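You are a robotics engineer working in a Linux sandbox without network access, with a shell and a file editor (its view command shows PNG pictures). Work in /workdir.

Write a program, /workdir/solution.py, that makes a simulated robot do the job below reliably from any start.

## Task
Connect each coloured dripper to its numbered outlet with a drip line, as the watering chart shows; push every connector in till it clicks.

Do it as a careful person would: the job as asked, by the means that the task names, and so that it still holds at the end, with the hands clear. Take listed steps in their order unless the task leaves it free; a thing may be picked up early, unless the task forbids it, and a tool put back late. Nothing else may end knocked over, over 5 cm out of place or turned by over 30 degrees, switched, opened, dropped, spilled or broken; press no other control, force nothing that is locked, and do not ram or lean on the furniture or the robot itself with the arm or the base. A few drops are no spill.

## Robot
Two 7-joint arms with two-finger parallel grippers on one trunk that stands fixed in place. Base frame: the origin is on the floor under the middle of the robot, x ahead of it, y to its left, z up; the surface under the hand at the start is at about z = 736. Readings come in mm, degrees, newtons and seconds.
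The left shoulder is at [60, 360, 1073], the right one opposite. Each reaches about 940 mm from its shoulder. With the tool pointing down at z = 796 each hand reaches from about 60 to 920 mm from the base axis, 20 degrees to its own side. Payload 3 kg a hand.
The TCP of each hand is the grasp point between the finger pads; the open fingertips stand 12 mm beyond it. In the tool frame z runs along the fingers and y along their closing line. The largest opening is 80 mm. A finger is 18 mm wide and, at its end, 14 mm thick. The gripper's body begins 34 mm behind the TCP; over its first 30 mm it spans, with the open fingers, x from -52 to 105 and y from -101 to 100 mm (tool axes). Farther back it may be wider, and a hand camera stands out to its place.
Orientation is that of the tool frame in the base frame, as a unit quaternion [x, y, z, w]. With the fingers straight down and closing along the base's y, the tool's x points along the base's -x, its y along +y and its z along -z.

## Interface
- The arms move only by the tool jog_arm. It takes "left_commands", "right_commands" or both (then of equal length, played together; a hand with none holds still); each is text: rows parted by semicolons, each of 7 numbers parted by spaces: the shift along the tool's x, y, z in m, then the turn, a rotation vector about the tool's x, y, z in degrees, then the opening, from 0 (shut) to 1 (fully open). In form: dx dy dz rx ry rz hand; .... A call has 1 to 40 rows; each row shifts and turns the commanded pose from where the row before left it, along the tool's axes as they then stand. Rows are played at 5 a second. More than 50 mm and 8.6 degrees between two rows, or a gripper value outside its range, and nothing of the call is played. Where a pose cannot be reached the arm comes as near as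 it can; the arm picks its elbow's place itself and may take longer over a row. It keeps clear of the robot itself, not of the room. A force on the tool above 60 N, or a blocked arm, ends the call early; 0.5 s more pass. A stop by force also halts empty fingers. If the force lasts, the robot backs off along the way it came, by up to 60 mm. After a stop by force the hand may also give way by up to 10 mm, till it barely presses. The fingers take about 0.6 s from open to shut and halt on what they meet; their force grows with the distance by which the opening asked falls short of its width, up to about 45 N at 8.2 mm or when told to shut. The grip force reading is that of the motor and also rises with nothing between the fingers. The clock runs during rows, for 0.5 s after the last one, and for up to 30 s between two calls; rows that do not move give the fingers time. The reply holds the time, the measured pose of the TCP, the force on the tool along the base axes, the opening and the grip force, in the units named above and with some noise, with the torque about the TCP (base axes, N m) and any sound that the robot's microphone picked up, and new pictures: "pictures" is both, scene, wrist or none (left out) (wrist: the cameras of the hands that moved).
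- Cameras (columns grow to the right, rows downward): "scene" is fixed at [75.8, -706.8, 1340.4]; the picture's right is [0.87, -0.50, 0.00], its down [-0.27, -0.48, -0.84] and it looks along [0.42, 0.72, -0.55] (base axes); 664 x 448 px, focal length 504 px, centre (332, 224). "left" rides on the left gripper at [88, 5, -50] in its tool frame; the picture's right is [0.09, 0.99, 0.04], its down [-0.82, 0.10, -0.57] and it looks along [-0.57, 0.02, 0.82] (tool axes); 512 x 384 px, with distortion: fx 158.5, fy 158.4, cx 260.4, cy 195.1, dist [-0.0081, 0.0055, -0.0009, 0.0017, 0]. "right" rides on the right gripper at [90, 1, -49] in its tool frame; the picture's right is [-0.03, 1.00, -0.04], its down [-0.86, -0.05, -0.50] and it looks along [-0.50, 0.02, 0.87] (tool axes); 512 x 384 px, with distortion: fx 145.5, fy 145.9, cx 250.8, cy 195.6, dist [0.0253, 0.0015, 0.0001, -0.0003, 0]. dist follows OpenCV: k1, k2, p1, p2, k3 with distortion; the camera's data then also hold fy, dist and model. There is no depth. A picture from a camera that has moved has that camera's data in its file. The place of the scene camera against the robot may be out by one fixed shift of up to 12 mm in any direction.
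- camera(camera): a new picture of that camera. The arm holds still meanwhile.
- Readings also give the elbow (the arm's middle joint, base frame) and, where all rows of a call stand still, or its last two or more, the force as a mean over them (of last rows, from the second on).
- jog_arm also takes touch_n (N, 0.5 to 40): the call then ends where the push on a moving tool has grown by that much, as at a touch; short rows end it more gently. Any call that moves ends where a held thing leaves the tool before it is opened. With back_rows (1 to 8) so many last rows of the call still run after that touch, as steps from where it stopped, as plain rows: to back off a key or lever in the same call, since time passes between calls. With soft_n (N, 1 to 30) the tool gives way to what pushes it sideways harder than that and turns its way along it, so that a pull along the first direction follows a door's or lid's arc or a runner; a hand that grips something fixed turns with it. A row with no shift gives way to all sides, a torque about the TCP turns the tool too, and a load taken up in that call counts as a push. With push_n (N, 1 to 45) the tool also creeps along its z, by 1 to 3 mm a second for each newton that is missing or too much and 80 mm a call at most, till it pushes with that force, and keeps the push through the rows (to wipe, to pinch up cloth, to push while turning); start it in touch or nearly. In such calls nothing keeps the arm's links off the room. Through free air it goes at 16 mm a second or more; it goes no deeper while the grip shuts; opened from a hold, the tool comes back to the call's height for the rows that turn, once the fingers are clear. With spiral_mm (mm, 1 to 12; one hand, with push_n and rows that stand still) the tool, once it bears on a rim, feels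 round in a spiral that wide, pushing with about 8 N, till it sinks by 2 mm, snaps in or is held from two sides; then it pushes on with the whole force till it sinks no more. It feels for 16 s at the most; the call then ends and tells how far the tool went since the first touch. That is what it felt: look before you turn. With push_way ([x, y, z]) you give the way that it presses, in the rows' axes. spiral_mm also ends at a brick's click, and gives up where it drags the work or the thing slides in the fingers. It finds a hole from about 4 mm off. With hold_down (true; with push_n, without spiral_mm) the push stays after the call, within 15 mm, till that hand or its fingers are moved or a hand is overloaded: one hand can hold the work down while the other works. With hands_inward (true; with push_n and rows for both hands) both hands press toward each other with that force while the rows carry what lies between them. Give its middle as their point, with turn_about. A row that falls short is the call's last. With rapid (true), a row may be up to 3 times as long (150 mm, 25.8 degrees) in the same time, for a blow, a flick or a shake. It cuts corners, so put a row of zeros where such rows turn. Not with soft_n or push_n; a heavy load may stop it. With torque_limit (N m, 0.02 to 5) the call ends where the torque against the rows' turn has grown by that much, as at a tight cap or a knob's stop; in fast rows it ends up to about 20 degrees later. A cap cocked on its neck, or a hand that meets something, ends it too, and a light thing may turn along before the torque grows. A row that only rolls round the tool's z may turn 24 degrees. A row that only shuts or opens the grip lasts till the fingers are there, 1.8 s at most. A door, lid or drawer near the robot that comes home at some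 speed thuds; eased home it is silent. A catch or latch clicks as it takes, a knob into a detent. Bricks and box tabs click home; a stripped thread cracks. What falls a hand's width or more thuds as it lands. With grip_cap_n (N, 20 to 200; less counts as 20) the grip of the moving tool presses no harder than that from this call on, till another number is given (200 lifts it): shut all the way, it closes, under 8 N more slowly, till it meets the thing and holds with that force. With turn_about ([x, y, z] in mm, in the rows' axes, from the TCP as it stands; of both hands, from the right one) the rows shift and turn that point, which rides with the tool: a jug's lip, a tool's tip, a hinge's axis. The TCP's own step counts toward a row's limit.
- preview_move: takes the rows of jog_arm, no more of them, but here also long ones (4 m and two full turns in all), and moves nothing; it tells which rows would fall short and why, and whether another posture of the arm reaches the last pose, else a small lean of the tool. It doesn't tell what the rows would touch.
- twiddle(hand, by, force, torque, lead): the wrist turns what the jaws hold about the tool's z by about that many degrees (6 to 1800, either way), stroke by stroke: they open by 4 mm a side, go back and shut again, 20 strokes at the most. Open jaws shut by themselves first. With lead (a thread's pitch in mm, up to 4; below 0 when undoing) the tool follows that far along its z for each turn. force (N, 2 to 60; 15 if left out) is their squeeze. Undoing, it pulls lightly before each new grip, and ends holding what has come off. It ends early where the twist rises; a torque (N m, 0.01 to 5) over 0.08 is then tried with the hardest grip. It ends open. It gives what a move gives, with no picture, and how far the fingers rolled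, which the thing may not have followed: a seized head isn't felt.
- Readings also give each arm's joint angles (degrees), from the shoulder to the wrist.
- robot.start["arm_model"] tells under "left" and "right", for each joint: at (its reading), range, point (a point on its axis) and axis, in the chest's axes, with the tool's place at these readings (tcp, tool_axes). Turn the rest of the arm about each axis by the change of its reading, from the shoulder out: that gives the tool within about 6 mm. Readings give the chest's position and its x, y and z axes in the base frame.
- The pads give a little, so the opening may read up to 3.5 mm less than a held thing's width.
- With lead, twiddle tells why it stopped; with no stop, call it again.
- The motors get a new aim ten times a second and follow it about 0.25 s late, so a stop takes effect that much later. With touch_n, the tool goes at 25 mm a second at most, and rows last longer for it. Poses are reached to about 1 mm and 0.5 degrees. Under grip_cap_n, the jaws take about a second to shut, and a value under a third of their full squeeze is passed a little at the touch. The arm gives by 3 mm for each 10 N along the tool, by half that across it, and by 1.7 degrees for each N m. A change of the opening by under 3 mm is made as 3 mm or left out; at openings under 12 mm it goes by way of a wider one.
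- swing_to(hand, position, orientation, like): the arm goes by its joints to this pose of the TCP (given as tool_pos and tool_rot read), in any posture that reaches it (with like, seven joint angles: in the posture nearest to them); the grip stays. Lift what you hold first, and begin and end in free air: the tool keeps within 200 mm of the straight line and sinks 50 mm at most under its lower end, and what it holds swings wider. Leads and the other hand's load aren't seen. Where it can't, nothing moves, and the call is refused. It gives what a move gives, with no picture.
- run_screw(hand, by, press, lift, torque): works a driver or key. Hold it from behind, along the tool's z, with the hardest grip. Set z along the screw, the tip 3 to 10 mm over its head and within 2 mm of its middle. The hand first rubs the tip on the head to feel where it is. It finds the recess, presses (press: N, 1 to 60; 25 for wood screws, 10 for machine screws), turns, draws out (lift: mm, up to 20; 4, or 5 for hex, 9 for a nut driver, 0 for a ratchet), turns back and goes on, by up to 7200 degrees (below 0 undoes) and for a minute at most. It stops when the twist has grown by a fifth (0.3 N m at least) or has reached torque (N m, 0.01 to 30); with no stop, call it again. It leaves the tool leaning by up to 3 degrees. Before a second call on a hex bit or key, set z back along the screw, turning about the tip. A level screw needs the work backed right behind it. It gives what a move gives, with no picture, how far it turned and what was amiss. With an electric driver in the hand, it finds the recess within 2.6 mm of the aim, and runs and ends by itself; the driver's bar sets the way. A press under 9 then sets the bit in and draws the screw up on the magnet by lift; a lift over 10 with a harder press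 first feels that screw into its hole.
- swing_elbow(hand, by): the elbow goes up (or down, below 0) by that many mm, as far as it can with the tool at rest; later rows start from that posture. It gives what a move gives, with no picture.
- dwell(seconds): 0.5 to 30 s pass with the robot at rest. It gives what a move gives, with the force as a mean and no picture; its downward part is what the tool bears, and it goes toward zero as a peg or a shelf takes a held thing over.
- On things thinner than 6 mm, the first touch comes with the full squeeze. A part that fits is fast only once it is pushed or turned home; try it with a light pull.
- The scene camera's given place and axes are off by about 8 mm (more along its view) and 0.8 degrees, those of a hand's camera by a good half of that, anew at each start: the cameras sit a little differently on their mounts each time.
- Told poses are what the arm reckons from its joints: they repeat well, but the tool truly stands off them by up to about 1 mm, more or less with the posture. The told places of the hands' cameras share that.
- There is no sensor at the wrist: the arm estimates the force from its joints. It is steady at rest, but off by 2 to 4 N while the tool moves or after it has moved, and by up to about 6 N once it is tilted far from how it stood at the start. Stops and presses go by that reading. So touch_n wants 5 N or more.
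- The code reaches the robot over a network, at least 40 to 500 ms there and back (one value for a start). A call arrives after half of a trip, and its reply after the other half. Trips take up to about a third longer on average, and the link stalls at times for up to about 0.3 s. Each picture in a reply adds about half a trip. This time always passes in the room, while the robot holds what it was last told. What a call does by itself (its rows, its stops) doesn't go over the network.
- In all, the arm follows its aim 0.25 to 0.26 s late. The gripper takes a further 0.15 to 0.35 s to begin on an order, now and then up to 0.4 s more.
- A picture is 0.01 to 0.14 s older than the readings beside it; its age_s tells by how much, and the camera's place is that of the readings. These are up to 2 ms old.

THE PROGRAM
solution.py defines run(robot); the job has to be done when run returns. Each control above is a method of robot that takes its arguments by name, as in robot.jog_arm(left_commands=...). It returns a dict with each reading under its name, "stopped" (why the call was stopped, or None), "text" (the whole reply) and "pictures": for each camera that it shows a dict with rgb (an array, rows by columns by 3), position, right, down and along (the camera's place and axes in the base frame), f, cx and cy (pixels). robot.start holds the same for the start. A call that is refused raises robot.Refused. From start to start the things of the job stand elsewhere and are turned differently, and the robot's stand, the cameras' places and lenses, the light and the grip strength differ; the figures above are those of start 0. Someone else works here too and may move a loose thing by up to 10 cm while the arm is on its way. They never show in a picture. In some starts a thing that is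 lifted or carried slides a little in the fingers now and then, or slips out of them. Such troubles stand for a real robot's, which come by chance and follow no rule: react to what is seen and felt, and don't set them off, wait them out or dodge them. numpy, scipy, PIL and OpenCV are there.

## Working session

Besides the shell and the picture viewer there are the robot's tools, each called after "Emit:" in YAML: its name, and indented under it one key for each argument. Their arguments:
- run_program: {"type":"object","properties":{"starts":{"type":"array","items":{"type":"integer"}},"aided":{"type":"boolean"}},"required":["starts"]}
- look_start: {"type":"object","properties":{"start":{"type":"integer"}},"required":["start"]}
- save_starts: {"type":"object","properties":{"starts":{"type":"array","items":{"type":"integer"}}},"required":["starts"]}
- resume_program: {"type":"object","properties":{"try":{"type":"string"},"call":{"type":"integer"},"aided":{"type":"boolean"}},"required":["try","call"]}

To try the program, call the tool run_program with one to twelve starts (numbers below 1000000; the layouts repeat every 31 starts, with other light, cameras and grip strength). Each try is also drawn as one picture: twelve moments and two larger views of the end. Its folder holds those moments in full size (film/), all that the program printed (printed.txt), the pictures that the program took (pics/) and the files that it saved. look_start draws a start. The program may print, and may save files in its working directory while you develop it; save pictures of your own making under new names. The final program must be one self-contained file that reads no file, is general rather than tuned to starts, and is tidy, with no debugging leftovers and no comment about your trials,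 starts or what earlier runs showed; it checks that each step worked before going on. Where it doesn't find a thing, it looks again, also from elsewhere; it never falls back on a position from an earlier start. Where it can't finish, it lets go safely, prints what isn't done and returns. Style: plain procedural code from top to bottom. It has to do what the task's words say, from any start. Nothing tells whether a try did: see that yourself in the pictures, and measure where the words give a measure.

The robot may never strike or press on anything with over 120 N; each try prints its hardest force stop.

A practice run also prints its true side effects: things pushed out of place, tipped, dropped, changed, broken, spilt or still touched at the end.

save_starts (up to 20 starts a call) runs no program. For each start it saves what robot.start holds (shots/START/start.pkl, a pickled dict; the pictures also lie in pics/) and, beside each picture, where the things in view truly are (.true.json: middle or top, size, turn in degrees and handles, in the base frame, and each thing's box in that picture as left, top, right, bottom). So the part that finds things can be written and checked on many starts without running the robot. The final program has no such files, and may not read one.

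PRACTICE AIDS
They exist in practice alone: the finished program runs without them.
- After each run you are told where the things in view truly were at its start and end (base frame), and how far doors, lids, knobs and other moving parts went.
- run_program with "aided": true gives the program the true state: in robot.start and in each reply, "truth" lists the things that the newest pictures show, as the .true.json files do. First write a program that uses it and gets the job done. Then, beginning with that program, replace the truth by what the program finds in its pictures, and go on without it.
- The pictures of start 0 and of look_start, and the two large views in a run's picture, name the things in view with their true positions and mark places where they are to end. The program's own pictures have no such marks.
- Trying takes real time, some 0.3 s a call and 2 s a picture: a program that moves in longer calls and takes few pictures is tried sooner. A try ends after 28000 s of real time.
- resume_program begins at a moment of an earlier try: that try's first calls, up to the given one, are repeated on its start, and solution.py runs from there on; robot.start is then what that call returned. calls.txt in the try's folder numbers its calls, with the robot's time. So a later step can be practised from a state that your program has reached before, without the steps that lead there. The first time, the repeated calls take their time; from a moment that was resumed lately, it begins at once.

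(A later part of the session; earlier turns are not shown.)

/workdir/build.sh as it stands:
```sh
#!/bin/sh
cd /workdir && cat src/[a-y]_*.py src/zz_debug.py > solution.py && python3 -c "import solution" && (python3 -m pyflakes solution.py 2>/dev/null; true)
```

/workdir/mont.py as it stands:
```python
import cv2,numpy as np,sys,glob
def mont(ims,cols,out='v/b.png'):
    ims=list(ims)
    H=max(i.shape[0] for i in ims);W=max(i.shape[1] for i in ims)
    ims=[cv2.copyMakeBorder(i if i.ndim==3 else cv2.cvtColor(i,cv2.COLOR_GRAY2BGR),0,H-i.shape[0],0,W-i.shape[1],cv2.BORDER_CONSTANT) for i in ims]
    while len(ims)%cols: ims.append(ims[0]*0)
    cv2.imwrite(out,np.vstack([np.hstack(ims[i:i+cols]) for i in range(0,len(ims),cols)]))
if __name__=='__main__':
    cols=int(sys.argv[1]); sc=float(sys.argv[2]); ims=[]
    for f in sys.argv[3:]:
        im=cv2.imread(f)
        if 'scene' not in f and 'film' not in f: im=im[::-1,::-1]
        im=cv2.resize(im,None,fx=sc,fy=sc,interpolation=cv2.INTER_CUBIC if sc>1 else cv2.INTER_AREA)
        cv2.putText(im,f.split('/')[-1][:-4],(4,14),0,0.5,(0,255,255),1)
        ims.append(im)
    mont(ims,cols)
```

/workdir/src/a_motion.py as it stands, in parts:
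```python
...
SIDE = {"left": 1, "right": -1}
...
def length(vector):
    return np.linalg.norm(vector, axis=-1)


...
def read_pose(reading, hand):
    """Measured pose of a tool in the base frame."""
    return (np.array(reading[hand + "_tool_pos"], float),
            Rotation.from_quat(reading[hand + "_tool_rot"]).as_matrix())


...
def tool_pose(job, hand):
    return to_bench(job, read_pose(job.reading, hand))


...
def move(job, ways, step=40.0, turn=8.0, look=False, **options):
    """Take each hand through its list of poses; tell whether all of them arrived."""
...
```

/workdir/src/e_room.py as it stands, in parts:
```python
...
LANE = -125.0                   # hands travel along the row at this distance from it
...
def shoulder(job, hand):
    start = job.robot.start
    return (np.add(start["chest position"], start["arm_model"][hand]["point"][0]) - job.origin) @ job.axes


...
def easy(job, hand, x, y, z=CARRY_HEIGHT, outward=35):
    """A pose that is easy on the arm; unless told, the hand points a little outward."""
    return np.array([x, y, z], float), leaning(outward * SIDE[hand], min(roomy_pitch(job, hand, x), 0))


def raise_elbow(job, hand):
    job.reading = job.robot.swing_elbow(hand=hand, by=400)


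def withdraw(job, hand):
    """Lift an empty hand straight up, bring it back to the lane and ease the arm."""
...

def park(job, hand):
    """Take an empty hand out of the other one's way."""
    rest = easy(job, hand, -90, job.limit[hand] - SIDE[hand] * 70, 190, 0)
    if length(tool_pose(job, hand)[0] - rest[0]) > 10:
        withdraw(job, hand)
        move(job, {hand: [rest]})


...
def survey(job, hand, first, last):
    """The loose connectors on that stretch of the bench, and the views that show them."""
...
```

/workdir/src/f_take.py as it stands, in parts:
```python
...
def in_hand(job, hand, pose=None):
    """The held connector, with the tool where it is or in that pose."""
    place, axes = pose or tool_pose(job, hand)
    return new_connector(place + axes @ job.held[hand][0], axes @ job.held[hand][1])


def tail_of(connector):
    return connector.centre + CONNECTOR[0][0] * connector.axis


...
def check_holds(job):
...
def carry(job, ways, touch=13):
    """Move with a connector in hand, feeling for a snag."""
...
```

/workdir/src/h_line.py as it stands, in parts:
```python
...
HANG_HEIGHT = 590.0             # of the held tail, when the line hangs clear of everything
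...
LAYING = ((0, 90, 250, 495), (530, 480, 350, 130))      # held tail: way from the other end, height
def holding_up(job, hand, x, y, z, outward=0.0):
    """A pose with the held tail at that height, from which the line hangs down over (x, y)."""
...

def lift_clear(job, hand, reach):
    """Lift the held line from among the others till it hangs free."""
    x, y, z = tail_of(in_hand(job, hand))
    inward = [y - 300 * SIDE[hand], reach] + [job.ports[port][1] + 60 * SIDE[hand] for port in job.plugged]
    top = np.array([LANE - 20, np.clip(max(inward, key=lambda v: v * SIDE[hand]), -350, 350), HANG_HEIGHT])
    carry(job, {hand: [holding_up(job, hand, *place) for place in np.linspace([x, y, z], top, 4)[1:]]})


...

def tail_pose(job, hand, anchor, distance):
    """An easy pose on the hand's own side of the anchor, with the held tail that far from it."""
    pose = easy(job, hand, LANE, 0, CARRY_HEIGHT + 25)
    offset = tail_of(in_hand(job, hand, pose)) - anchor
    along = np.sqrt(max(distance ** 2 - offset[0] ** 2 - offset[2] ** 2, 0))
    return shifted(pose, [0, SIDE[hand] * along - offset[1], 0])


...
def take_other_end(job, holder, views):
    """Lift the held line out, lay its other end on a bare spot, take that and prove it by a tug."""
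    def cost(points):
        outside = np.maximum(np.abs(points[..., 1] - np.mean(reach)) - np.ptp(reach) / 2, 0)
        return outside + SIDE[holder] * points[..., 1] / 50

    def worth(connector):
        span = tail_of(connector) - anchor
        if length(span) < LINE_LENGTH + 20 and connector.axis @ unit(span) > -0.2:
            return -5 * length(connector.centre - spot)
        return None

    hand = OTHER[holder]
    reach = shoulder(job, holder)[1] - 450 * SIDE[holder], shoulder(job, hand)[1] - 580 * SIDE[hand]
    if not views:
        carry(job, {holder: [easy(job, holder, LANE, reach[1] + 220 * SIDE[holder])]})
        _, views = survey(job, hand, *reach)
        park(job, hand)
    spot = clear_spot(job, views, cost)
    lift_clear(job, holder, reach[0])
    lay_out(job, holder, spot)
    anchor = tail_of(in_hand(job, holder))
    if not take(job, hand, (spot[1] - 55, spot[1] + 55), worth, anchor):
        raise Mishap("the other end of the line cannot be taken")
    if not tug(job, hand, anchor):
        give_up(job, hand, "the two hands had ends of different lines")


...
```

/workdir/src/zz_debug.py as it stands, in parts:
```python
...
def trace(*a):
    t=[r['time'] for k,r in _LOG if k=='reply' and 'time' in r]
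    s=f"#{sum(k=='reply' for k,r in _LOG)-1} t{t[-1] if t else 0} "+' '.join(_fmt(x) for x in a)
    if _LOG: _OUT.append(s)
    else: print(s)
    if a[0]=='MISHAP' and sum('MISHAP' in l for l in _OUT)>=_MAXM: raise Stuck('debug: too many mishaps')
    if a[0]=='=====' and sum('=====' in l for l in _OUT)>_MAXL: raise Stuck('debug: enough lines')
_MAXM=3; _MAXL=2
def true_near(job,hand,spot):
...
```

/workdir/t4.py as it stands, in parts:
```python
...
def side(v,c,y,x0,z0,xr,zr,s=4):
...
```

Emit:
run_program:
  starts: [0,5,8,9]
  aided: true

```text
start 0: the program ran to its end; ended at 487 s after 170 calls; force stops 0; side effects: none; picture: runs/013_start0/film.png
truly, at the start (base frame, mm): drip line middle [349.0, 41.0, 737.0]; line connector middle [338.0, 303.0, 744.0], turned -8.0 degrees; line connector middle [400.0, -221.0, 744.0], turned -178.0 degrees; drip line middle [430.0, -89.0, 738.0]; line connector middle [382.0, 171.0, 744.0], turned -1.0 degrees; line connector middle [405.0, -347.0, 744.0], turned 158.0 degrees; drip line middle [546.0, -66.0, 738.0]; line connector middle [569.0, 202.0, 744.0], turned -4.0 degrees; line connector middle [538.0, -336.0, 744.0], turned -178.0 degrees; drip line middle [493.0, -152.0, 740.0]; line connector middle [465.0, 110.0, 744.0], turned 21.0 degrees; line connector middle [480.0, -418.0, 744.0], turned -170.0 degrees; drip line middle [526.0, 3.0, 742.0]; line connector middle [504.0, 253.0, 744.0], turned 30.0 degrees; line connector middle [499.0, -250.0, 744.0], turned -6.0 degrees; potted aster middle [710.0, 249.0, 824.0], turned -108.0 degrees
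truly, at the end (base frame, mm): drip line middle [475.0, 171.0, 752.0]; line connector middle [588.0, 348.0, 776.0], turned -89.0 degrees; line connector middle [590.0, 3.0, 776.0], turned -91.0 degrees; drip line middle [470.0, 81.0, 754.0]; line connector middle [588.0, 248.0, 776.0], turned -89.0 degrees; line connector middle [590.0, -76.0, 776.0], turned -76.0 degrees; drip line middle [546.0, -66.0, 738.0]; line connector middle [569.0, 202.0, 744.0], turned -4.0 degrees; line connector middle [538.0, -336.0, 744.0], turned -178.0 degrees; drip line middle [493.0, -152.0, 740.0]; line connector middle [465.0, 110.0, 744.0], turned 21.0 degrees; line connector middle [480.0, -418.0, 744.0], turned -170.0 degrees; drip line middle [526.0, 3.0, 742.0]; line connector middle [504.0, 253.0, 744.0], turned 30.0 degrees; line connector middle [499.0, -250.0, 744.0], turned -6.0 degrees; potted aster middle [702.0, 357.0, 823.0], turned -100.0 degrees
Cannot go on: debug: enough lines
Not connected: green, blue, white

start 5: the program ran to its end; ended at 494 s after 192 calls; force stops 0; side effects: none; picture: runs/013_start5/film.png
truly, at the start (base frame, mm): drip line middle [373.0, 94.0, 740.0]; line connector middle [368.0, 363.0, 746.0], turned 5.0 degrees; line connector middle [388.0, -175.0, 746.0], turned -167.0 degrees; drip line middle [485.0, -128.0, 741.0]; line connector middle [459.0, 140.0, 746.0], turned -4.0 degrees; line connector middle [504.0, -393.0, 746.0], turned 161.0 degrees; drip line middle [485.0, 149.0, 742.0]; line connector middle [463.0, -110.0, 747.0], turned 164.0 degrees; drip line middle [498.0, -37.0, 743.0]; line connector middle [534.0, 229.0, 746.0], turned -180.0 degrees; line connector middle [463.0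, -303.0, 746.0], turned -14.0 degrees; drip line middle [523.0, 48.0, 740.0]; line connector middle [539.0, 312.0, 746.0], turned 161.0 degrees; line connector middle [526.0, -221.0, 746.0], turned 1.0 degrees; potted aster middle [661.0, 240.0, 826.0], turned -94.0 degrees; potted aster middle [649.0, -342.0, 825.0], turned -86.0 degrees
truly, at the end (base frame, mm): drip line middle [436.0, 167.0, 754.0]; line connector middle [557.0, 342.0, 777.0], turned -91.0 degrees; line connector middle [543.0, -3.0, 778.0], turned -96.0 degrees; drip line middle [424.0, -116.0, 741.0]; line connector middle [453.0, 145.0, 746.0], turned -24.0 degrees; line connector middle [487.0, -368.0, 746.0], turned -162.0 degrees; drip line middle [433.0, 73.0, 742.0]; line connector middle [472.0, 337.0, 746.0], turned -176.0 degrees; line connector middle [358.0, -186.0, 746.0], turned -16.0 degrees; drip line middle [430.0, 80.0, 754.0]; line connector middle [553.0, 242.0, 778.0], turned -88.0 degrees; drip line middle [523.0, 48.0, 740.0]; line connector middle [539.0, 312.0, 746.0], turned 161.0 degrees; line connector middle [526.0, -221.0, 746.0], turned 1.0 degrees; baby pumpkin middle [404.0, -768.0, 757.0], turned -92.0 degrees; potted aster middle [682.0, 337.0, 825.0], turned -141.0 degrees
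yellow: a connector is out of reach
Cannot go on: debug: enough lines
Not connected: green, blue, white

start 8: the program ran to its end; ended at 441 s after 154 calls; force stops 0; side effects: none; picture: runs/013_start8/film.png
truly, at the start (base frame, mm): drip line middle [441.0, 69.0, 749.0]; line connector middle [475.0, 314.0, 755.0], turned 16.0 degrees; line connector middle [354.0, -168.0, 755.0], turned 177.0 degrees; drip line middle [477.0, -63.0, 751.0]; line connector middle [535.0, 195.0, 755.0], turned -5.0 degrees; line connector middle [335.0, -283.0, 755.0], turned 133.0 degrees; drip line middle [493.0, 28.0, 751.0]; line connector middle [520.0, 283.0, 755.0], turned 40.0 degrees; line connector middle [418.0, -228.0, 755.0], turned -29.0 degrees; drip line middle [596.0, -109.0, 749.0]; line connector middle [633.0, 156.0, 755.0], turned -16.0 degrees; line connector middle [538.0, -372.0, 755.0], turned 164.0 degrees; drip line middle [552.0, 57.0, 749.0]; line connector middle [576.0, 325.0, 755.0], turned 0.0 degrees; line connector middle [499.0, -207.0, 755.0], turned 162.0 degrees; potted aster middle [691.0, -269.0, 849.0], turned -119.0 degrees
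truly, at the end (base frame, mm): drip line middle [441.0, 70.0, 749.0]; line connector middle [476.0, 317.0, 755.0], turned 17.0 degrees; line connector middle [354.0, -168.0, 755.0], turned 176.0 degrees; drip line middle [546.0, 73.0, 765.0]; line connector middle [701.0, 209.0, 787.0], turned -107.0 degrees; line connector middle [623.0, -106.0, 787.0], turned 72.0 degrees; drip line middle [494.0, 28.0, 749.0]; line connector middle [519.0, 283.0, 755.0], turned 41.0 degrees; line connector middle [419.0, -230.0, 755.0], turned -12.0 degrees; drip line middle [596.0, -109.0, 749.0]; line connector middle [633.0, 156.0, 755.0], turned -16.0 degrees; line connector middle [538.0, -372.0, 755.0], turned 164.0 degrees; drip line middle [574.0, 165.0, 762.0]; line connector middle [726.0, 306.0, 787.0], turned -103.0 degrees; line connector middle [643.0, -29.0, 787.0], turned -106.0 degrees; potted aster middle [836.0, 285.0, 834.0], turned -161.0 degrees
Cannot go on: debug: enough lines
Not connected: green, blue, white

start 9: the program ran to its end; ended at 497 s after 170 calls; force stops 0; side effects: none; picture: runs/013_start9/film.png
truly, at the start (base frame, mm): drip line middle [511.0, 156.0, 737.0]; line connector middle [569.0, 405.0, 742.0], turned -42.0 degrees; line connector middle [572.0, -98.0, 742.0], turned -135.0 degrees; drip line middle [512.0, -28.0, 736.0]; line connector middle [554.0, 230.0, 742.0], turned 10.0 degrees; line connector middle [464.0, -286.0, 742.0], turned -170.0 degrees; drip line middle [618.0, 53.0, 736.0]; line connector middle [624.0, 320.0, 742.0], turned -1.0 degrees; line connector middle [536.0, -192.0, 742.0], turned 140.0 degrees; drip line middle [674.0, -74.0, 736.0]; line connector middle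 [736.0, 187.0, 742.0], turned -22.0 degrees; line connector middle [627.0, -339.0, 742.0], turned 166.0 degrees; drip line middle [686.0, 80.0, 738.0]; line connector middle [692.0, 350.0, 742.0], turned -1.0 degrees; line connector middle [645.0, -183.0, 742.0], turned 156.0 degrees; potted aster middle [765.0, -254.0, 836.0], turned -90.0 degrees
truly, at the end (base frame, mm): drip line middle [616.0, 166.0, 753.0]; line connector middle [759.0, 323.0, 773.0], turned -100.0 degrees; line connector middle [701.0, -17.0, 774.0], turned -98.0 degrees; drip line middle [511.0, -29.0, 736.0]; line connector middle [559.0, 234.0, 742.0], turned 177.0 degrees; line connector middle [442.0, -288.0, 742.0], turned 169.0 degrees; drip line middle [618.0, 53.0, 736.0]; line connector middle [624.0, 320.0, 742.0], turned -1.0 degrees; line connector middle [536.0, -193.0, 742.0], turned 140.0 degrees; drip line middle [643.0, -71.0, 736.0]; line connector middle [730.0, 183.0, 742.0], turned -19.0 degrees; line connector middle [509.0, -300.0, 742.0], turned 140.0 degrees; drip line middle [680.0, 75.0, 738.0]; line connector middle [693.0, 344.0, 742.0], turned -1.0 degrees; line connector middle [602.0, -174.0, 742.0], turned 140.0 degrees; potted aster middle [863.0, 308.0, 821.0], turned -103.0 degrees
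truly, parts that move: card punnet left inner wall turns from 90 (shut) to 0 (open) degrees: -0 at the start, -0 to -0 on the way, -0 at the end
red: a connector is out of reach
yellow: a connector is out of reach
yellow: a connector is out of reach
Cannot go on: debug: too many mishaps
Not connected: yellow, green, blue, white
```

```bash
cd /workdir; cat > tt.sh <<'EOF'
#!/bin/sh
# compact trace
sed -e '1,4d' -e '/(plug_in push_in) (stopped in row/d' -e '/ tug) (stopped in row/d' -e 's/the force on the tool changed by as much as was asked.*/TOUCH/' -e 's/the \(left\|right\) tool went since the first touch/went/' -e 's/; the comm.*//' -e 's/  */ /g' "$1/trace.txt" | cut -c1-${2:-190}
EOF
chmod +x tt.sh; ./tt.sh runs/013_start0; echo; ./tt.sh runs/013_start9
```

```text
#24 t53.8 ===== red
#29 t62.5 survey right ([-203 -183 7 -89 88] [ -66 -298 8 -86 88] [-104 -211 8 -83 88] [-124 -381 8 -81 89] [-198 -308 8 -112 87] [-135 148 8 108 90])
#29 t62.5 ranked ((-55 15 -182) (-334 None -297) (-282 15 -211) (-105 15 -380) (-87 15 -308) (-173 15 147))
#32 t73.6 grasp right [-202.6 -182.6 7.5 -87.6 -1.1 90.6] crowded 0 pitch 15 (TRUE [ 0.3 -0.6 0.2])
#35 t79.7 down [ 0.3 -0.4 0.1] [-2.3 -1.6 0.4] [ 98. 44. -53. 149. 64. 27. 75.]
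#36 t81.1 shut 14.60 45.30
#39 t90.0 spot [-143. 58.1 4. ] room 25.50 worth 26.66
#44 t119.9 hang right [-105.3 92.8 589.1] 33.69 ([-150.5 108.5 79.7] [-85.6 93.1 602.7])
#48 t141.0 survey left ([-159 32 8 85 90] [-218 209 8 91 90] [-135 147 8 110 89] [-31 239 8 83 89])
#48 t141.0 ranked ((-371 15 32))
#51 t148.5 grasp left [-159.4 32.4 7.7 85.3 -2.4 91.9] crowded 2 pitch 15 (TRUE [ 0.4 0.2 -0.1])
#54 t154.3 down [ 0.5 -0.2 -0.1] [ 1.9 -2.4 0.7] [ 95. 49. -46. 120. 41. 40. 108.]
#55 t155.8 shut 14.40 45.40
#56 t158.3 spot [-216. -19. 4.] room 45.18 worth 32.21
#64 t176.8 survey left ([-219 208 8 96 90] [-135 147 8 110 89] [-215 -19 8 86 88])
#64 t176.8 ranked ((-326 15 -18))
#67 t184.8 grasp left [-215.2 -17.8 7.3 86.3 -1.4 90.7] crowded 0 pitch 15 (TRUE [-0. 0.8 0.4])
#70 t190.9 down [-0.1 -0.1 -0.5] [1.3 0.3 0.3] [109. 56. -53. 117. 50. 49. 111.]
#71 t192.4 shut 14.60 44.50
#76 t209.2 tug left True 497.63 ([-0.7 -4.1 -1.2] [-0.7 1.9 -0.5])
#81 t233.2 in hand left [-0.1 -0. 0.3] -0.58 2.49 0.87 14.60 (TRUE [-0.2 0.2 0.2])
#84 t247.7 .. (plug_in push_in) (went: [9.0, 0.0, 1.6] heard: snap stopped in row 10 (left hand): it sank and bears again, or is held from two sides
#85 t249.7 pushed [-11.5 384.5 40.2] [-3.3 -1.5 1.2] pulled [ 0. 0.1 -0.1] [ 1.1 -2.3 -0.8] True
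#88 t254.9 seen in red [ 2.8 -0.1 0.1] 0.75 (TRUE [-1.9 -0.2 -0.2])
#94 t264.7 in hand right [ 0.1 0.3 -0.4] -0.56 -1.68 0.87 14.60 (TRUE [1.6 0.4 0.5])
#97 t274.7 .. (plug_in push_in) (went: [9.2, 0.0, 0.7] heard: snap stopped in row 10 (right hand): it sank and bears again, or is held from two sides
#98 t276.7 pushed [-11.9 40.2 39.1] [-6.8 -4. 1.7] pulled [0. 0. 0.] [-2.4 -2.3 -1.8] True
#101 t282.2 seen in 2 [ 0.3 0.1 -0.1] 0.84 (TRUE [ 0.3 -0.4 0.2])
#105 t290.8 ===== yellow
#110 t298.9 survey right ([ -65 -298 8 -86 88] [-198 -311 8 -113 88] [-124 -381 8 -81 89] [-104 -212 8 -83 88] [-136 148 8 108 89])
#110 t298.9 ranked ((-444 None -298) (-67 15 -310) (-85 15 -380) (-262 15 -211) (-213 15 147))
#113 t310.0 grasp right [-198.2 -310.6 7.5 -112.1 -1.1 90.2] crowded 0 pitch 15 (TRUE [ 0. -0.6 0.2])
#116 t316.4 down [0.7 0.3 0.5] [-1. -0.8 -1.3] [ 65. 31. -43. 155. 44. 16. 92.]
#117 t317.8 shut 14.60 44.80
#120 t325.3 spot [-215. -15. 4.] room 45.18 worth 44.70
#125 t356.5 hang right [-177.2 19.7 589.7] 33.54 ([-200.1 9.9 79.7] [-158. 20.6 602.7])
#129 t378.5 survey left ([-135 148 8 109 90] [-216 -43 8 86 87])
#129 t378.5 ranked ((-141 15 -43))
#132 t385.8 grasp left [-216.1 -43.1 7. 85.3 -0.4 90.8] crowded 0 pitch 15 (TRUE [-0.4 0.1 0.6])
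#135 t391.9 down [ 0.5 -0.5 0.2] [-1.1 1.5 0. ] [108. 59. -53. 112. 48. 52. 114.]
#136 t393.3 shut 14.60 45.20
#141 t409.0 tug left True 500.09 ([ 1.2 -3.9 -1.2] [-2.6 2.3 -1. ])
#146 t432.2 in hand left [ 0.2 -0.1 0.8] 0.30 -0.19 0.90 14.60 (TRUE [-0.6 0.2 -0.2])
#149 t441.0 .. (plug_in push_in) (went: [8.4, 0.2, 0.4] heard: snap stopped in row 10 (left hand): it sank and bears again, or is held from two sides
#150 t442.9 pushed [-10.3 285.2 39.7] [-3.1 -2.1 2.7] pulled [ 0. -0. 0.] [-0.9 -2.6 2. ] True
#153 t448.2 seen in yellow [-0.1 0. -0. ] 0.84 (TRUE [ 0.3 -0.3 -0. ])
#159 t459.2 in hand right [ 0.4 0.5 -0.9] -0.03 -0.17 0.84 14.60 (TRUE [ 0.5 -0.2 1. ])
#162 t470.8 .. (plug_in push_in) (went: [9.1, 0.2, 0.8] heard: snap stopped in row 10 (right hand): it sank and bears again, or is held from two sides
#163 t472.7 pushed [-11.2 -40. 39.2] [-3.2 -2.7 0.6] pulled [-0.1 0.1 -0.1] [ 0.9 -1.6 -0.6] True
#166 t478.1 seen in 4 [ 0.7 0.3 -0.1] 0.78 (TRUE [-0.7 0.4 0.2])
#170 t486.4 ===== blue
#170 t486.4 real 980.24 cpu 13.52 pics 76

#24 t54.8 ===== red
#29 t63.3 survey right ([ -30 -290 7 -92 88] [ -38 -133 7 -110 89] [-199 -266 6 -71 89] [-126 -62 6 -49 89] [-145 -162 6 -120 88])
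#29 t63.3 ranked ((-202 None -290) (-293 None -133) (-296 15 -266) (-25 15 -62) (-270 15 -162))
#32 t72.0 grasp right [-125. -62.5 6.8 -48.8 -3.5 90.7] crowded 0 pitch 15 (TRUE [-0. 0.2 0.7])
#35 t78.4 down [0.1 0.3 0.5] [ 0. 1.1 -1.2] [ 47. 39. -17. 119. -2. 23. 94.]
#36 t79.9 shut 14.60 56.10
#39 t85.4 spot [-124. -277.5 4. ] room 45.28 worth 39.38
#44 t122.5 hang right [ -86.6 -242.4 589.8] 33.83 ([ -68.6 -242.3 602.5])
#47 t142.0 .. (look_down look_from) (left hand OOR: row 12 (row 12: the arm is stretched; short by 19.0 mm and 1.0 degrees))
#48 t143.0 .. (look_down look_from) (left hand OOR: row 1 (row 1: the arm is stretched; short by 33.0 mm and 1.0 degrees))
#48 t143.0 survey left ([-199 -264 8 -74 92] [ -37 -131 8 -110 91] [ -30 -289 8 -91 90] [-144 -160 8 -119 91] [-136 -273 8 77 92])
#48 t143.0 ranked ((-64 15 -272))
#49 t145.2 .. (look_down look_from) (left hand OOR: row 1 (row 1: the arm is stretched; short by 34.0 mm and 1.0 degrees))
#50 t146.3 .. (look_down look_from) (left hand OOR: row 1 (row 1: the arm is stretched; short by 30.0 mm and 1.0 degrees))
#51 t149.5 .. (take grasp) (left hand OOR: row 8 (row 8: the arm is stretched; short by 9.0 mm and 3.0 degrees))
#51 t149.5 MISHAP red a connector is out of reach
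#57 t172.9 .. (look_down look_from) (left hand OOR: row 9 (row 9: the arm is stretched; short by 6.0 mm and 1.0 degrees))
#58 t174.2 .. (look_down look_from) (left hand OOR: row 2 (row 2: the arm is stretched; short by 10.0 mm and 0.0 degrees))
#59 t175.3 .. (look_down look_from) (left hand OOR: row 1 (row 1: the arm is stretched; short by 36.0 mm and 0.0 degrees))
#60 t176.3 .. (look_down look_from) (left hand OOR: row 1 (row 1: the arm is stretched; short by 34.0 mm and 0.0 degrees))
#60 t176.3 survey left ([-199 -266 8 -74 91] [-158 -265 8 103 91] [-144 -160 8 -119 89])
#64 t186.4 spot [-129. 13.2 4. ] room 45.00 worth 45.26
#69 t224.5 hang right [-91.4 48.8 589.2] 33.86 ([-134.7 23.3 80.5] [-73.2 49.2 602.5])
#73 t246.3 survey left ([-142 -15 8 77 88] [-145 -161 8 -120 92] [ -38 -132 8 -110 91])
#73 t246.3 ranked ((-212 15 -14))
#76 t253.9 grasp left [-140.8 -13.7 8.6 76.5 -0.1 89.1] crowded 2 pitch 15 (TRUE [-0.6 -0.7 -1.1])
#79 t259.9 down [ 0.4 0.2 -0.3] [-1.6 0. 0.5] [ 62. 50. -22. 97. 5. 41. 110.]
#80 t261.4 shut 14.40 56.10
#81 t264.0 spot [-184. -87. 4.] room 26.93 worth 12.69
#88 t280.7 .. (look_down look_from) (left hand OOR: row 3 (row 3: the arm is stretched; short by 4.0 mm and 1.0 degrees))
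#89 t282.5 survey left ([ -37 -132 8 -109 92] [-187 -87 8 89 90] [-143 -161 8 -118 90])
#89 t282.5 ranked ((-379 15 -87))
#92 t292.1 grasp left [-186.8 -86.4 10.1 89.6 4.8 89.1] crowded 0 pitch 15 (TRUE [ 0.1 -0.7 -1.6])
#95 t298.7 down [-0.2 0.4 -0.1] [-1.2 -0.8 1.6] [ 85. 64. -44. 87. 29. 58. 116.]
#96 t300.2 shut 14.40 56.50
#101 t317.4 tug left True 501.93 ([-1.4 -5. -0.2] [-0.7 4.8 -3. ])
#106 t344.0 in hand left [-0.1 0.5 0.5] 0.47 2.91 0.88 14.60 (TRUE [-0.6 -1.1 -1.2])
#109 t358.7 .. (plug_in push_in) (went: [8.0, -1.1, 2.6] stopped in row 10 (left hand): it sank and bears again, or is held from two sides
#110 t361.0 pushed [-14. 386.5 41.4] [-7.3 -1.9 1.8] pulled [-0.1 0.1 -0.1] [-1.4 -1.4 -0.8] True
#113 t366.0 seen in red [ 0.6 -0.4 0. ] 0.79 (TRUE [-3.6 -1.4 1.9])
#117 t376.5 .. (make_sure press_home) (heard: snap stopped in row 17 (left hand): TOUCH
#117 t376.5 pressed [ 0.8 -1.1 -2.6] [-7. -1. 2.9] 7.60
#120 t382.8 seen in red [ 2. -0.4 0. ] 0.80 (TRUE [-3. -1. -0.1])
#126 t392.7 in hand right [0.1 0. 0.1] 0.09 -1.21 0.87 14.60 (TRUE [ 0.6 -0.5 0.5])
#129 t402.2 .. (plug_in push_in) (went: [10.9, -3.2, 0.0] heard: snap stopped in row 10 (right hand): it sank and bears again, or is held from two sides
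#130 t404.1 pushed [-11.9 39.8 38.8] [-3.8 0.8 1.3] pulled [ 0. 0. -0.1] [-0.6 1.5 -0.5] True
#133 t409.5 seen in 2 [-0.1 -1.1 -0.1] 0.73 (TRUE [-0.1 0.4 0.3])
#137 t418.1 ===== yellow
#142 t427.5 .. (look_down look_from) (right hand OOR: row 3 (row 3: joint 1 at its end (1 is at the shoulder); short by 19.0 mm and 0.0 de)
#142 t427.5 survey right ([ -30 -290 7 -90 88] [ -38 -133 8 -111 88] [-221 -272 7 -89 87] [-144 -162 7 -119 89])
#142 t427.5 ranked ((-182 None -290) (-403 None -132) (-57 15 -271) (-250 15 -162))
#145 t437.6 .. (take grasp) (right hand OOR: row 11 (row 11: joint 1, 7 at its end (1 is at the shoulder); short by 5.0 mm and 4.)
#145 t437.6 MISHAP yellow a connector is out of reach
#154 t455.3 .. (look_down look_from) (right hand OOR: row 3 (row 3: joint 1 at its end (1 is at the shoulder); short by 18.0 mm and 0.0 de)
#154 t455.3 survey right ([ -30 -291 7 -91 89] [ -38 -133 7 -111 90] [-221 -272 7 -89 89] [-144 -163 6 -119 89])
#154 t455.3 ranked ((-182 None -290) (-403 None -133) (-208 15 -272) (-250 15 -162))
#154 t455.3 rake right [ -30.1 -290.6 6.8] -91.05 at -15.24 -252.61 room 6.00
#157 t465.3 down 1.24 [ 1.9 0.8 -1.9]
#167 t486.6 .. (look_down look_from) (right hand OOR: row 3 (row 3: joint 1 at its end (1 is at the shoulder); short by 19.0 mm and 0.0 de)
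#167 t486.6 survey right ([-221 -272 7 -89 87] [-153 -273 7 -118 88] [ -82 -133 7 -125 88] [-144 -163 7 -119 87])
#167 t486.6 ranked ((-207 15 -272) (-78 15 -272) (-273 None -132) (-250 15 -162))
#170 t497.0 .. (take grasp) (right hand OOR: row 13 (row 13: joint 1, 7 at its end (1 is at the shoulder); short by 5.0 mm and 7.)
#170 t497.0 MISHAP yellow a connector is out of reach
#170 t497.0 real 970.86 cpu 22.23 pics 90
```

View /workdir/runs/013_start0/film.png

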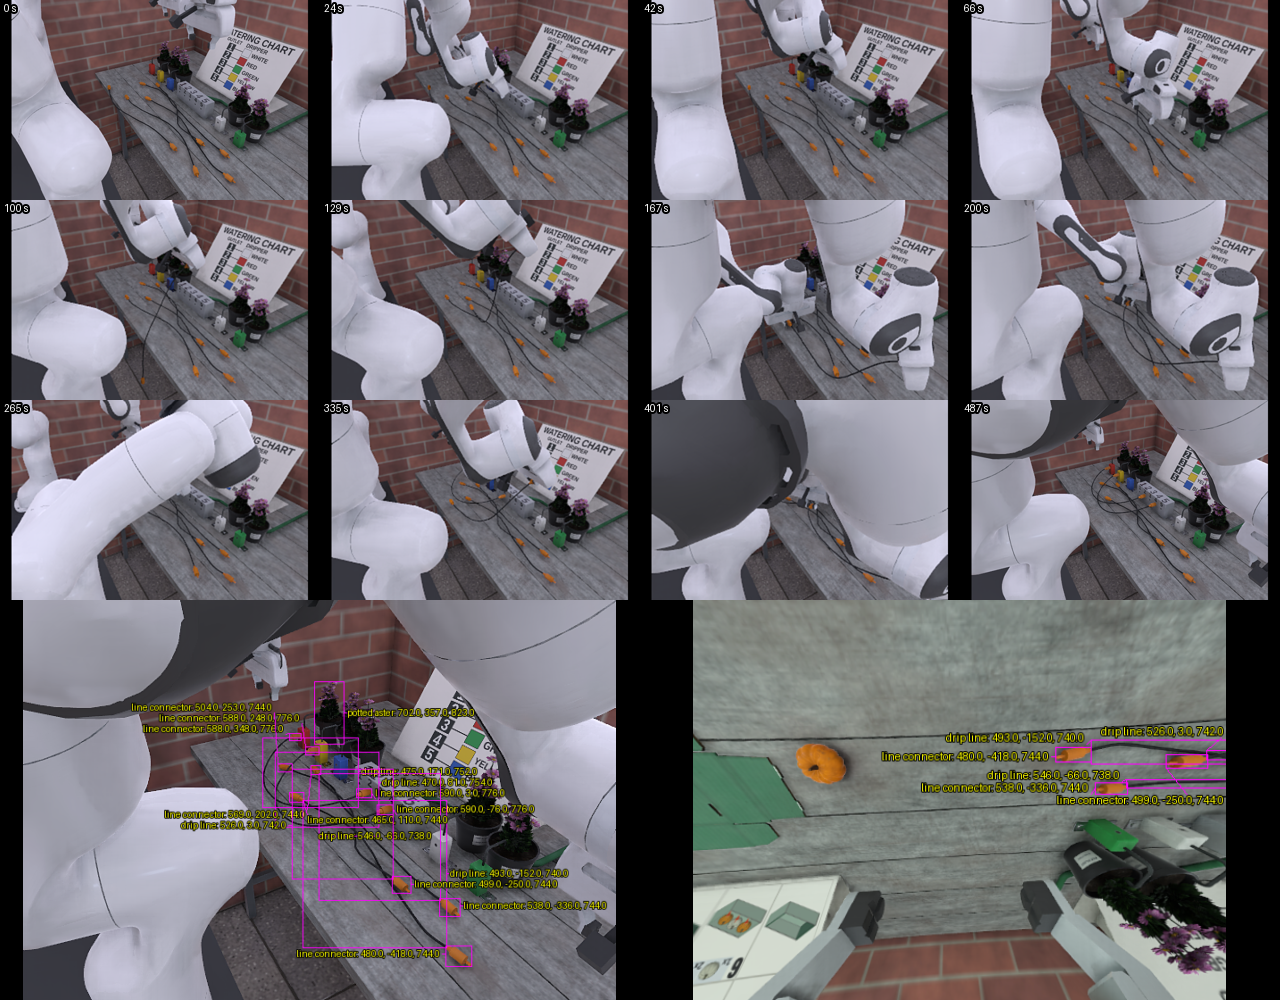

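```bash
cd /workdir && python3 calls.py runs/013_start9 24 145 j | grep " r " | sed -e 's/err.*F \[[^]]*\]//' -e 's/  */ /g' -e 's/\.[0-9]*//g' | awk 'NR%2==0' | cut -c1-120; ./tt.sh runs/013_start5 | grep -E "OOR|MISH|seen|pushed|spot|survey left|rake"; ./tt.sh runs/013_start8 | grep -E "OOR|MISH|seen|pushed|spot|survey left|rake|hang"; python3 -c "
import cv2,glob
from mont import mont
mont([cv2.imread(f) for f in sorted(glob.glob('runs/013_start0/film/*'))[4:6]],2)"
```

```text
25 56 look_from r 5 t [ -54 -404 179] [ -0 -29 -0] o 79 [ 0 26 -11 105 4 80 -3]
27 60 look_from r 4 t [ -55 -192 180] [ -0 -29 -0 ] o 79 [11 31 -2 96 10 82 15]
29 63 look_from r 4 t [-55 20 180] [ -0 -30 -0 ] o 79 [22 52 4 61 13 92 32]
31 68 look_from r 3 t [-65 -97 115] [ -0 -14 0] o 79 [ 20 33 0 103 9 57 23]
33 74 grasp r 7 t [-127 -59 44] [-48 11 0 ] o 23 [ 48 35 -18 121 -3 26 94]
35 78 grasp r 6 t6 [-127 -58 15] [-48 11 0 ] o 23 [ 47 39 -17 119 -2 23 94]
37 82 carry r 5 t13 [-128 -58 59] [-48 11 0] o 14 [ 48 33 -19 121 -4 28 94]
39 85 raise_elbow r 0 t [-124 -62 79] [-35 -0 0] o 14 [ 33 28 -6 122 6 30 68]
41 102 carry r 13 t13 [-95 12 434] [-0 48 0 ] o 14 [ 53 0 -18 115 -55 41 82]
43 122 carry r 21 t13 [ -76 -242 605] [-0 48 0] o 14 [ 48 -30 -28 122 -48 48 49]
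46 138 lay_out r 31 t [ -89 -733 181] [-34 17 12] o 14 [ 65 -44 -111 126 -55 29 36]
65 196 carry r 16 t13 [ -78 -387 261 ] [ 0 31 0 ] o 14 [ 64 -26 -78 146 -72 22 55]
67 214 carry r 15 t13 [ -97 -186 606] [-0 48 0] o 14 [ 63 -31 -32 119 -56 56 59]
70 233 lay_out r 40 t [ -89 -214 372] [-14 42 13] o 14 [ 57 -22 -44 141 -73 30 98]
103 336 carry r 29 t13 [-125 -86 106] [-35 0 0] o 14 [ 149 -41 -124 122 -51 45 103]
125 392 carry r 8 t13 [-50 40 82] [ 0 14 0] o 14 [ 164 -66 -119 95 -81 59 83]
128 396 carry r 3 t9 [-34 40 47] [ 0 15 0] o 14 [ 164 -73 -118 90 -89 60 84]
130 404 push_in r 10 t8 [-17 40 46] [-0 13 -0] o 14 STOP [ 164 -78 -114 85 -89 64 79]
132 407 let_go r 7 t [-52 40 115] [-0 12 -0] o 24 [ 159 -70 -109 95 -84 68 82]
134 411 withdraw r 4 t [-125 39 114 ] [ -0 -13 -0] o 79 [157 -84 -97 92 -71 86 76]
136 414 raise_elbow r 0 t [-100 40 130] [ 0 0 -0] o 79 [ 164 -56 -119 98 -56 62 74]
138 419 look_from r 5 t [ -56 -404 179] [ 0 -30 -0] o 79 [ 116 -50 -113 103 -37 91 28]
140 423 look_from r 4 t [ -54 -192 179] [ -0 -29 -0 ] o 79 [ 139 -56 -114 94 -33 89 44]
142 427 look_from r 4 t [-60 1 180] [ -0 -30 0] o 79 [164 -82 -95 65 -54 104 62]
144 433 look_from r 3 t [-150 -306 115] [ 0 -14 -0] o 79 [101 -80 -94 131 -73 88 59]
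#39 t82.4 spot [-140. 38.6 4. ] room 45.00 worth 45.77
#48 t132.0 survey left ([ -87 -69 8 -115 91] [-100 179 8 88 90] [-154 18 8 85 90])
#69 t194.1 pushed [ -7.7 384.5 39.2] [ 1.4 1.8 -0.5] pulled [-0. 0.1 0. ] [ 0.8 1.2 -0.5] True
#72 t199.3 seen in red [1.7 0.4 0.1] 0.82 (TRUE [-1. -0.2 -0.2])
#82 t219.3 pushed [-5.8 40.4 39.3] [-3.9 -2.6 4.4] pulled [-1.9 -0.2 -0.1] [-0.8 0.3 0.8] True
#85 t224.2 seen in 2 [-1.8 0.3 -0.1] 0.87 (TRUE [ 1.1 -0.5 -0.3])
#94 t239.9 rake right [-88.1 -68.7 8.6] -114.51 at -55.50 -33.47 room 8.00
#110 t275.0 .. (take grasp) (right hand OOR: row 10 (row 10: joint 1, 7 at its end (1 is at the shoulder); short by 3.0 mm and 4.)
#110 t275.0 MISHAP yellow a connector is out of reach
#119 t291.8 rake right [ -80.6 -254.5 7.2] -84.85 at -68.41 -217.07 room 8.00
#122 t300.7 .. (take rake) (stopped in row 8 (right hand): TOUCH
#142 t342.0 spot [-215. 101.9 4. ] room 45.19 worth 47.04
#151 t396.3 survey left ([-214 75 8 94 89] [-107 185 8 68 90])
#172 t453.9 pushed [ -9.9 285.4 39.8] [-1.8 -1.5 1.3] pulled [-0.2 -0. -0.1] [0.7 0.3 1.4] True
#175 t459.6 seen in yellow [ 0.7 0.3 -0. ] 0.85 (TRUE [-0.3 -0.3 -0.3])
#185 t480.7 pushed [ -5.6 -39.9 39.3] [-5.1 -3.3 6.1] pulled [-0.1 0. -0. ] [-0.7 -0.2 2.8] True
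#188 t485.6 seen in 4 [ 0.1 0.2 -0.1] 0.81 (TRUE [ 1. -0.6 -0. ])
#39 t79.6 spot [-205. -39.2 4. ] room 45.00 worth 44.22
#44 t107.9 hang right [-158.8 -4. 590.8] 20.25 ([-186.5 8.7 86. ] [-136.8 -4.7 598. ])
#48 t129.8 survey left ([-256 -165 8 -80 89] [-205 -66 8 97 90] [-180 -208 8 -106 89])
#69 t202.7 pushed [-10.6 384. 40.1] [-7.6 1. 4.6] pulled [-0.1 -0. -0.1] [-3. 1.1 2.3] True
#72 t207.6 seen in red [2.2 0.5 0. ] 0.81 (TRUE [0.4 1.4 0.2])
#82 t231.3 pushed [-9.4 40.4 40.3] [-1.5 -4.9 3.2] pulled [0. 0. 0.] [ 2.8 -2.1 0.6] True
#85 t236.2 seen in 2 [ 2.4 0.1 -0. ] 0.87 (TRUE [ 0.4 -0.5 -0.2])
#104 t279.1 spot [-204. -38.5 4. ] room 45.22 worth 44.23
#109 t308.4 hang right [-158.2 -4. 589.9] 20.89 ([-183.9 -10.2 84. ] [-135.9 -4.4 598. ])
#113 t329.9 survey left ([-256 -165 8 -80 90] [-204 -67 8 91 89] [-179 -210 8 -103 90])
#134 t399.1 pushed [-10.3 284.5 40.5] [-5.4 1.5 4.9] pulled [-0. -0. -0.1] [-0. 1.8 2.1] True
#137 t404.1 seen in yellow [1.5 0.8 0. ] 0.80 (TRUE [0.2 0.3 1.3])
#147 t428.8 pushed [-10.4 -39.2 40.7] [-3.9 -1.8 4.3] pulled [-0.1 -0. -0.1] [ 0.5 -0.4 1.8] True
#150 t433.7 seen in 4 [ 0.9 0.1 -0. ] 0.86 (TRUE [ 1.1 -0.5 -0.5])
```

View /workdir/v/b.png

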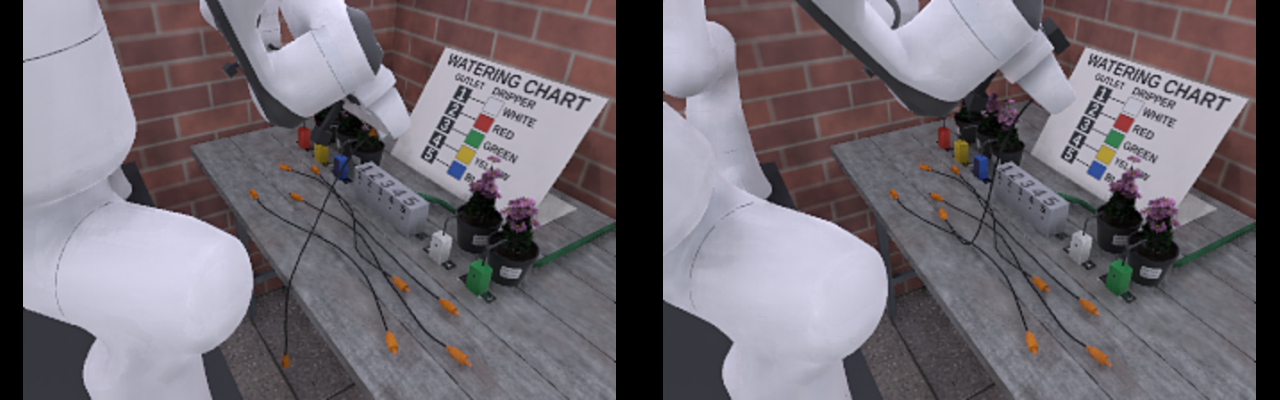

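```bash
cd /workdir && python3 - <<'EOF'
p='/workdir/src/h_line.py'; s=open(p).read()
a=s.index("def lift_clear"); b=s.index("def tail_pose")
s=s[:a]+'''def lift_clear(job, hand):
    """Lift the held line from among the others, keeping it drawn, till it hangs free."""
    y = tail_of(in_hand(job, hand))[1]
    bounds = [y - 300 * SIDE[hand], shoulder(job, hand)[1] - 420 * SIDE[hand]]
    bounds += [job.ports[port][1] + 60 * SIDE[hand] for port in job.plugged]
    top = np.clip(max(bounds, key=lambda bound: bound * SIDE[hand]), -350, 350)
    for share, z in ((0, 250), (0.5, 420), (1, HANG_HEIGHT)):
        carry(job, {hand: [holding_up(job, hand, LANE - 15, y + share * (top - y), z)]})
        raise_elbow(job, hand)


def lay_out(job, hand, spot):
    """Lower the hanging end onto that spot, and lay the line out toward the hand's own side."""
    x, y = spot[0], spot[1] - 60 * SIDE[hand]
    carry(job, {hand: [holding_up(job, hand, x, y, HANG_HEIGHT)]})
    span = min(LAYING[0][-1], abs(job.limit[hand] - y) + 20 - 40 * SIDE[hand])
    way = [holding_up(job, hand, min(x + aside / 12, LANE + 25), y + aside * SIDE[hand],
                      np.interp(aside, *LAYING), aside / 12) for aside in np.linspace(0, span, 9)]
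    for part in (way[:3], way[3:6], way[6:]):
        raise_elbow(job, hand)
        if not move(job, {hand: part}, step=10, turn=4):
            check_holds(job)
            carry(job, {hand: part[-1:]})
    raise_elbow(job, hand)
    trace("laid", hand, np.round(job.reading[hand + "_joint angles"]))
    check_holds(job)


'''+s[b:]
s=s.replace('''        outside = np.maximum(np.abs(points[..., 1] - np.mean(reach)) - np.ptp(reach) / 2, 0)
        return outside + SIDE[holder] * points[..., 1] / 50
''','''        to_take, to_hold = ((points - shoulder(job, h))[..., :2] for h in (hand, holder))
        beyond = [length(to_take) - 690, length(to_hold) - 640, np.abs(to_hold[..., 1]) - 430]
        return np.maximum(beyond, 0).sum(0) + SIDE[holder] * points[..., 1] / 50
''')
s=s.replace('''    reach = shoulder(job, holder)[1] - 450 * SIDE[holder], shoulder(job, hand)[1] - 580 * SIDE[hand]
    if not views:
        carry(job, {holder: [easy(job, holder, LANE, reach[1] + 220 * SIDE[holder])]})
        _, views = survey(job, hand, *reach)
''','''    if not views:
        middle = (shoulder(job, holder)[1] + shoulder(job, hand)[1]) / 2
        carry(job, {holder: [easy(job, holder, LANE, min(middle + 450 * SIDE[holder], job.limit["left"] - 30))]})
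        _, views = survey(job, hand, middle - 70 * SIDE[holder], middle + 130 * SIDE[holder])
''')
s=s.replace("lift_clear(job, holder, reach[0])","lift_clear(job, holder)")
open(p,'w').write(s)

p='/workdir/src/e_room.py'; s=open(p).read()
s=s.replace('''def park(job, hand):
    """Take an empty hand out of the other one's way."""
    rest = easy(job, hand, -90, job.limit[hand] - SIDE[hand] * 70, 190, 0)
    if length(tool_pose(job, hand)[0] - rest[0]) > 10:
        withdraw(job, hand)
        move(job, {hand: [rest]})
''','''def unwind(job, hand):
    """High over the bench, swing a twisted arm back into the kind of posture that it began in."""
    place, axes = easy(job, hand, -110, 300 * SIDE[hand], 380, 0)
    move(job, {hand: [(place, axes)]})
    try:
        job.reading = job.robot.swing_to(
            hand=hand, position=list(job.origin + job.axes @ place), like=job.robot.start[hand + "_joint angles"],
            orientation=list(Rotation.from_matrix(job.axes @ axes).as_quat()))
        job.aim[hand] = read_pose(job.reading, hand)
    except job.robot.Refused as refusal:
        print(f"The {hand} arm stays as it is: {refusal}")
    trace("unwound", hand, np.round(job.reading[hand + "_joint angles"]))


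def park(job, hand):
    """Take an empty hand out of the other one's way."""
    rest = easy(job, hand, -90, job.limit[hand] - SIDE[hand] * 70, 190, 0)
    if length(tool_pose(job, hand)[0] - rest[0]) > 10:
        withdraw(job, hand)
        move(job, {hand: [rest]})
        raise_elbow(job, hand)
        trace("parked", hand, np.round(job.reading[hand + "_joint angles"]))
        if np.abs(job.reading[hand + "_joint angles"][2:5:2]).max() > 75:
            unwind(job, hand)
            move(job, {hand: [rest]})
''')
open(p,'w').write(s)
p='/workdir/src/zz_debug.py'; s=open(p).read()
s=s.replace("_MAXM=3; _MAXL=2","_MAXM=5; _MAXL=99")
open(p,'w').write(s)
EOF
./build.sh
```

```text
(no output)
```

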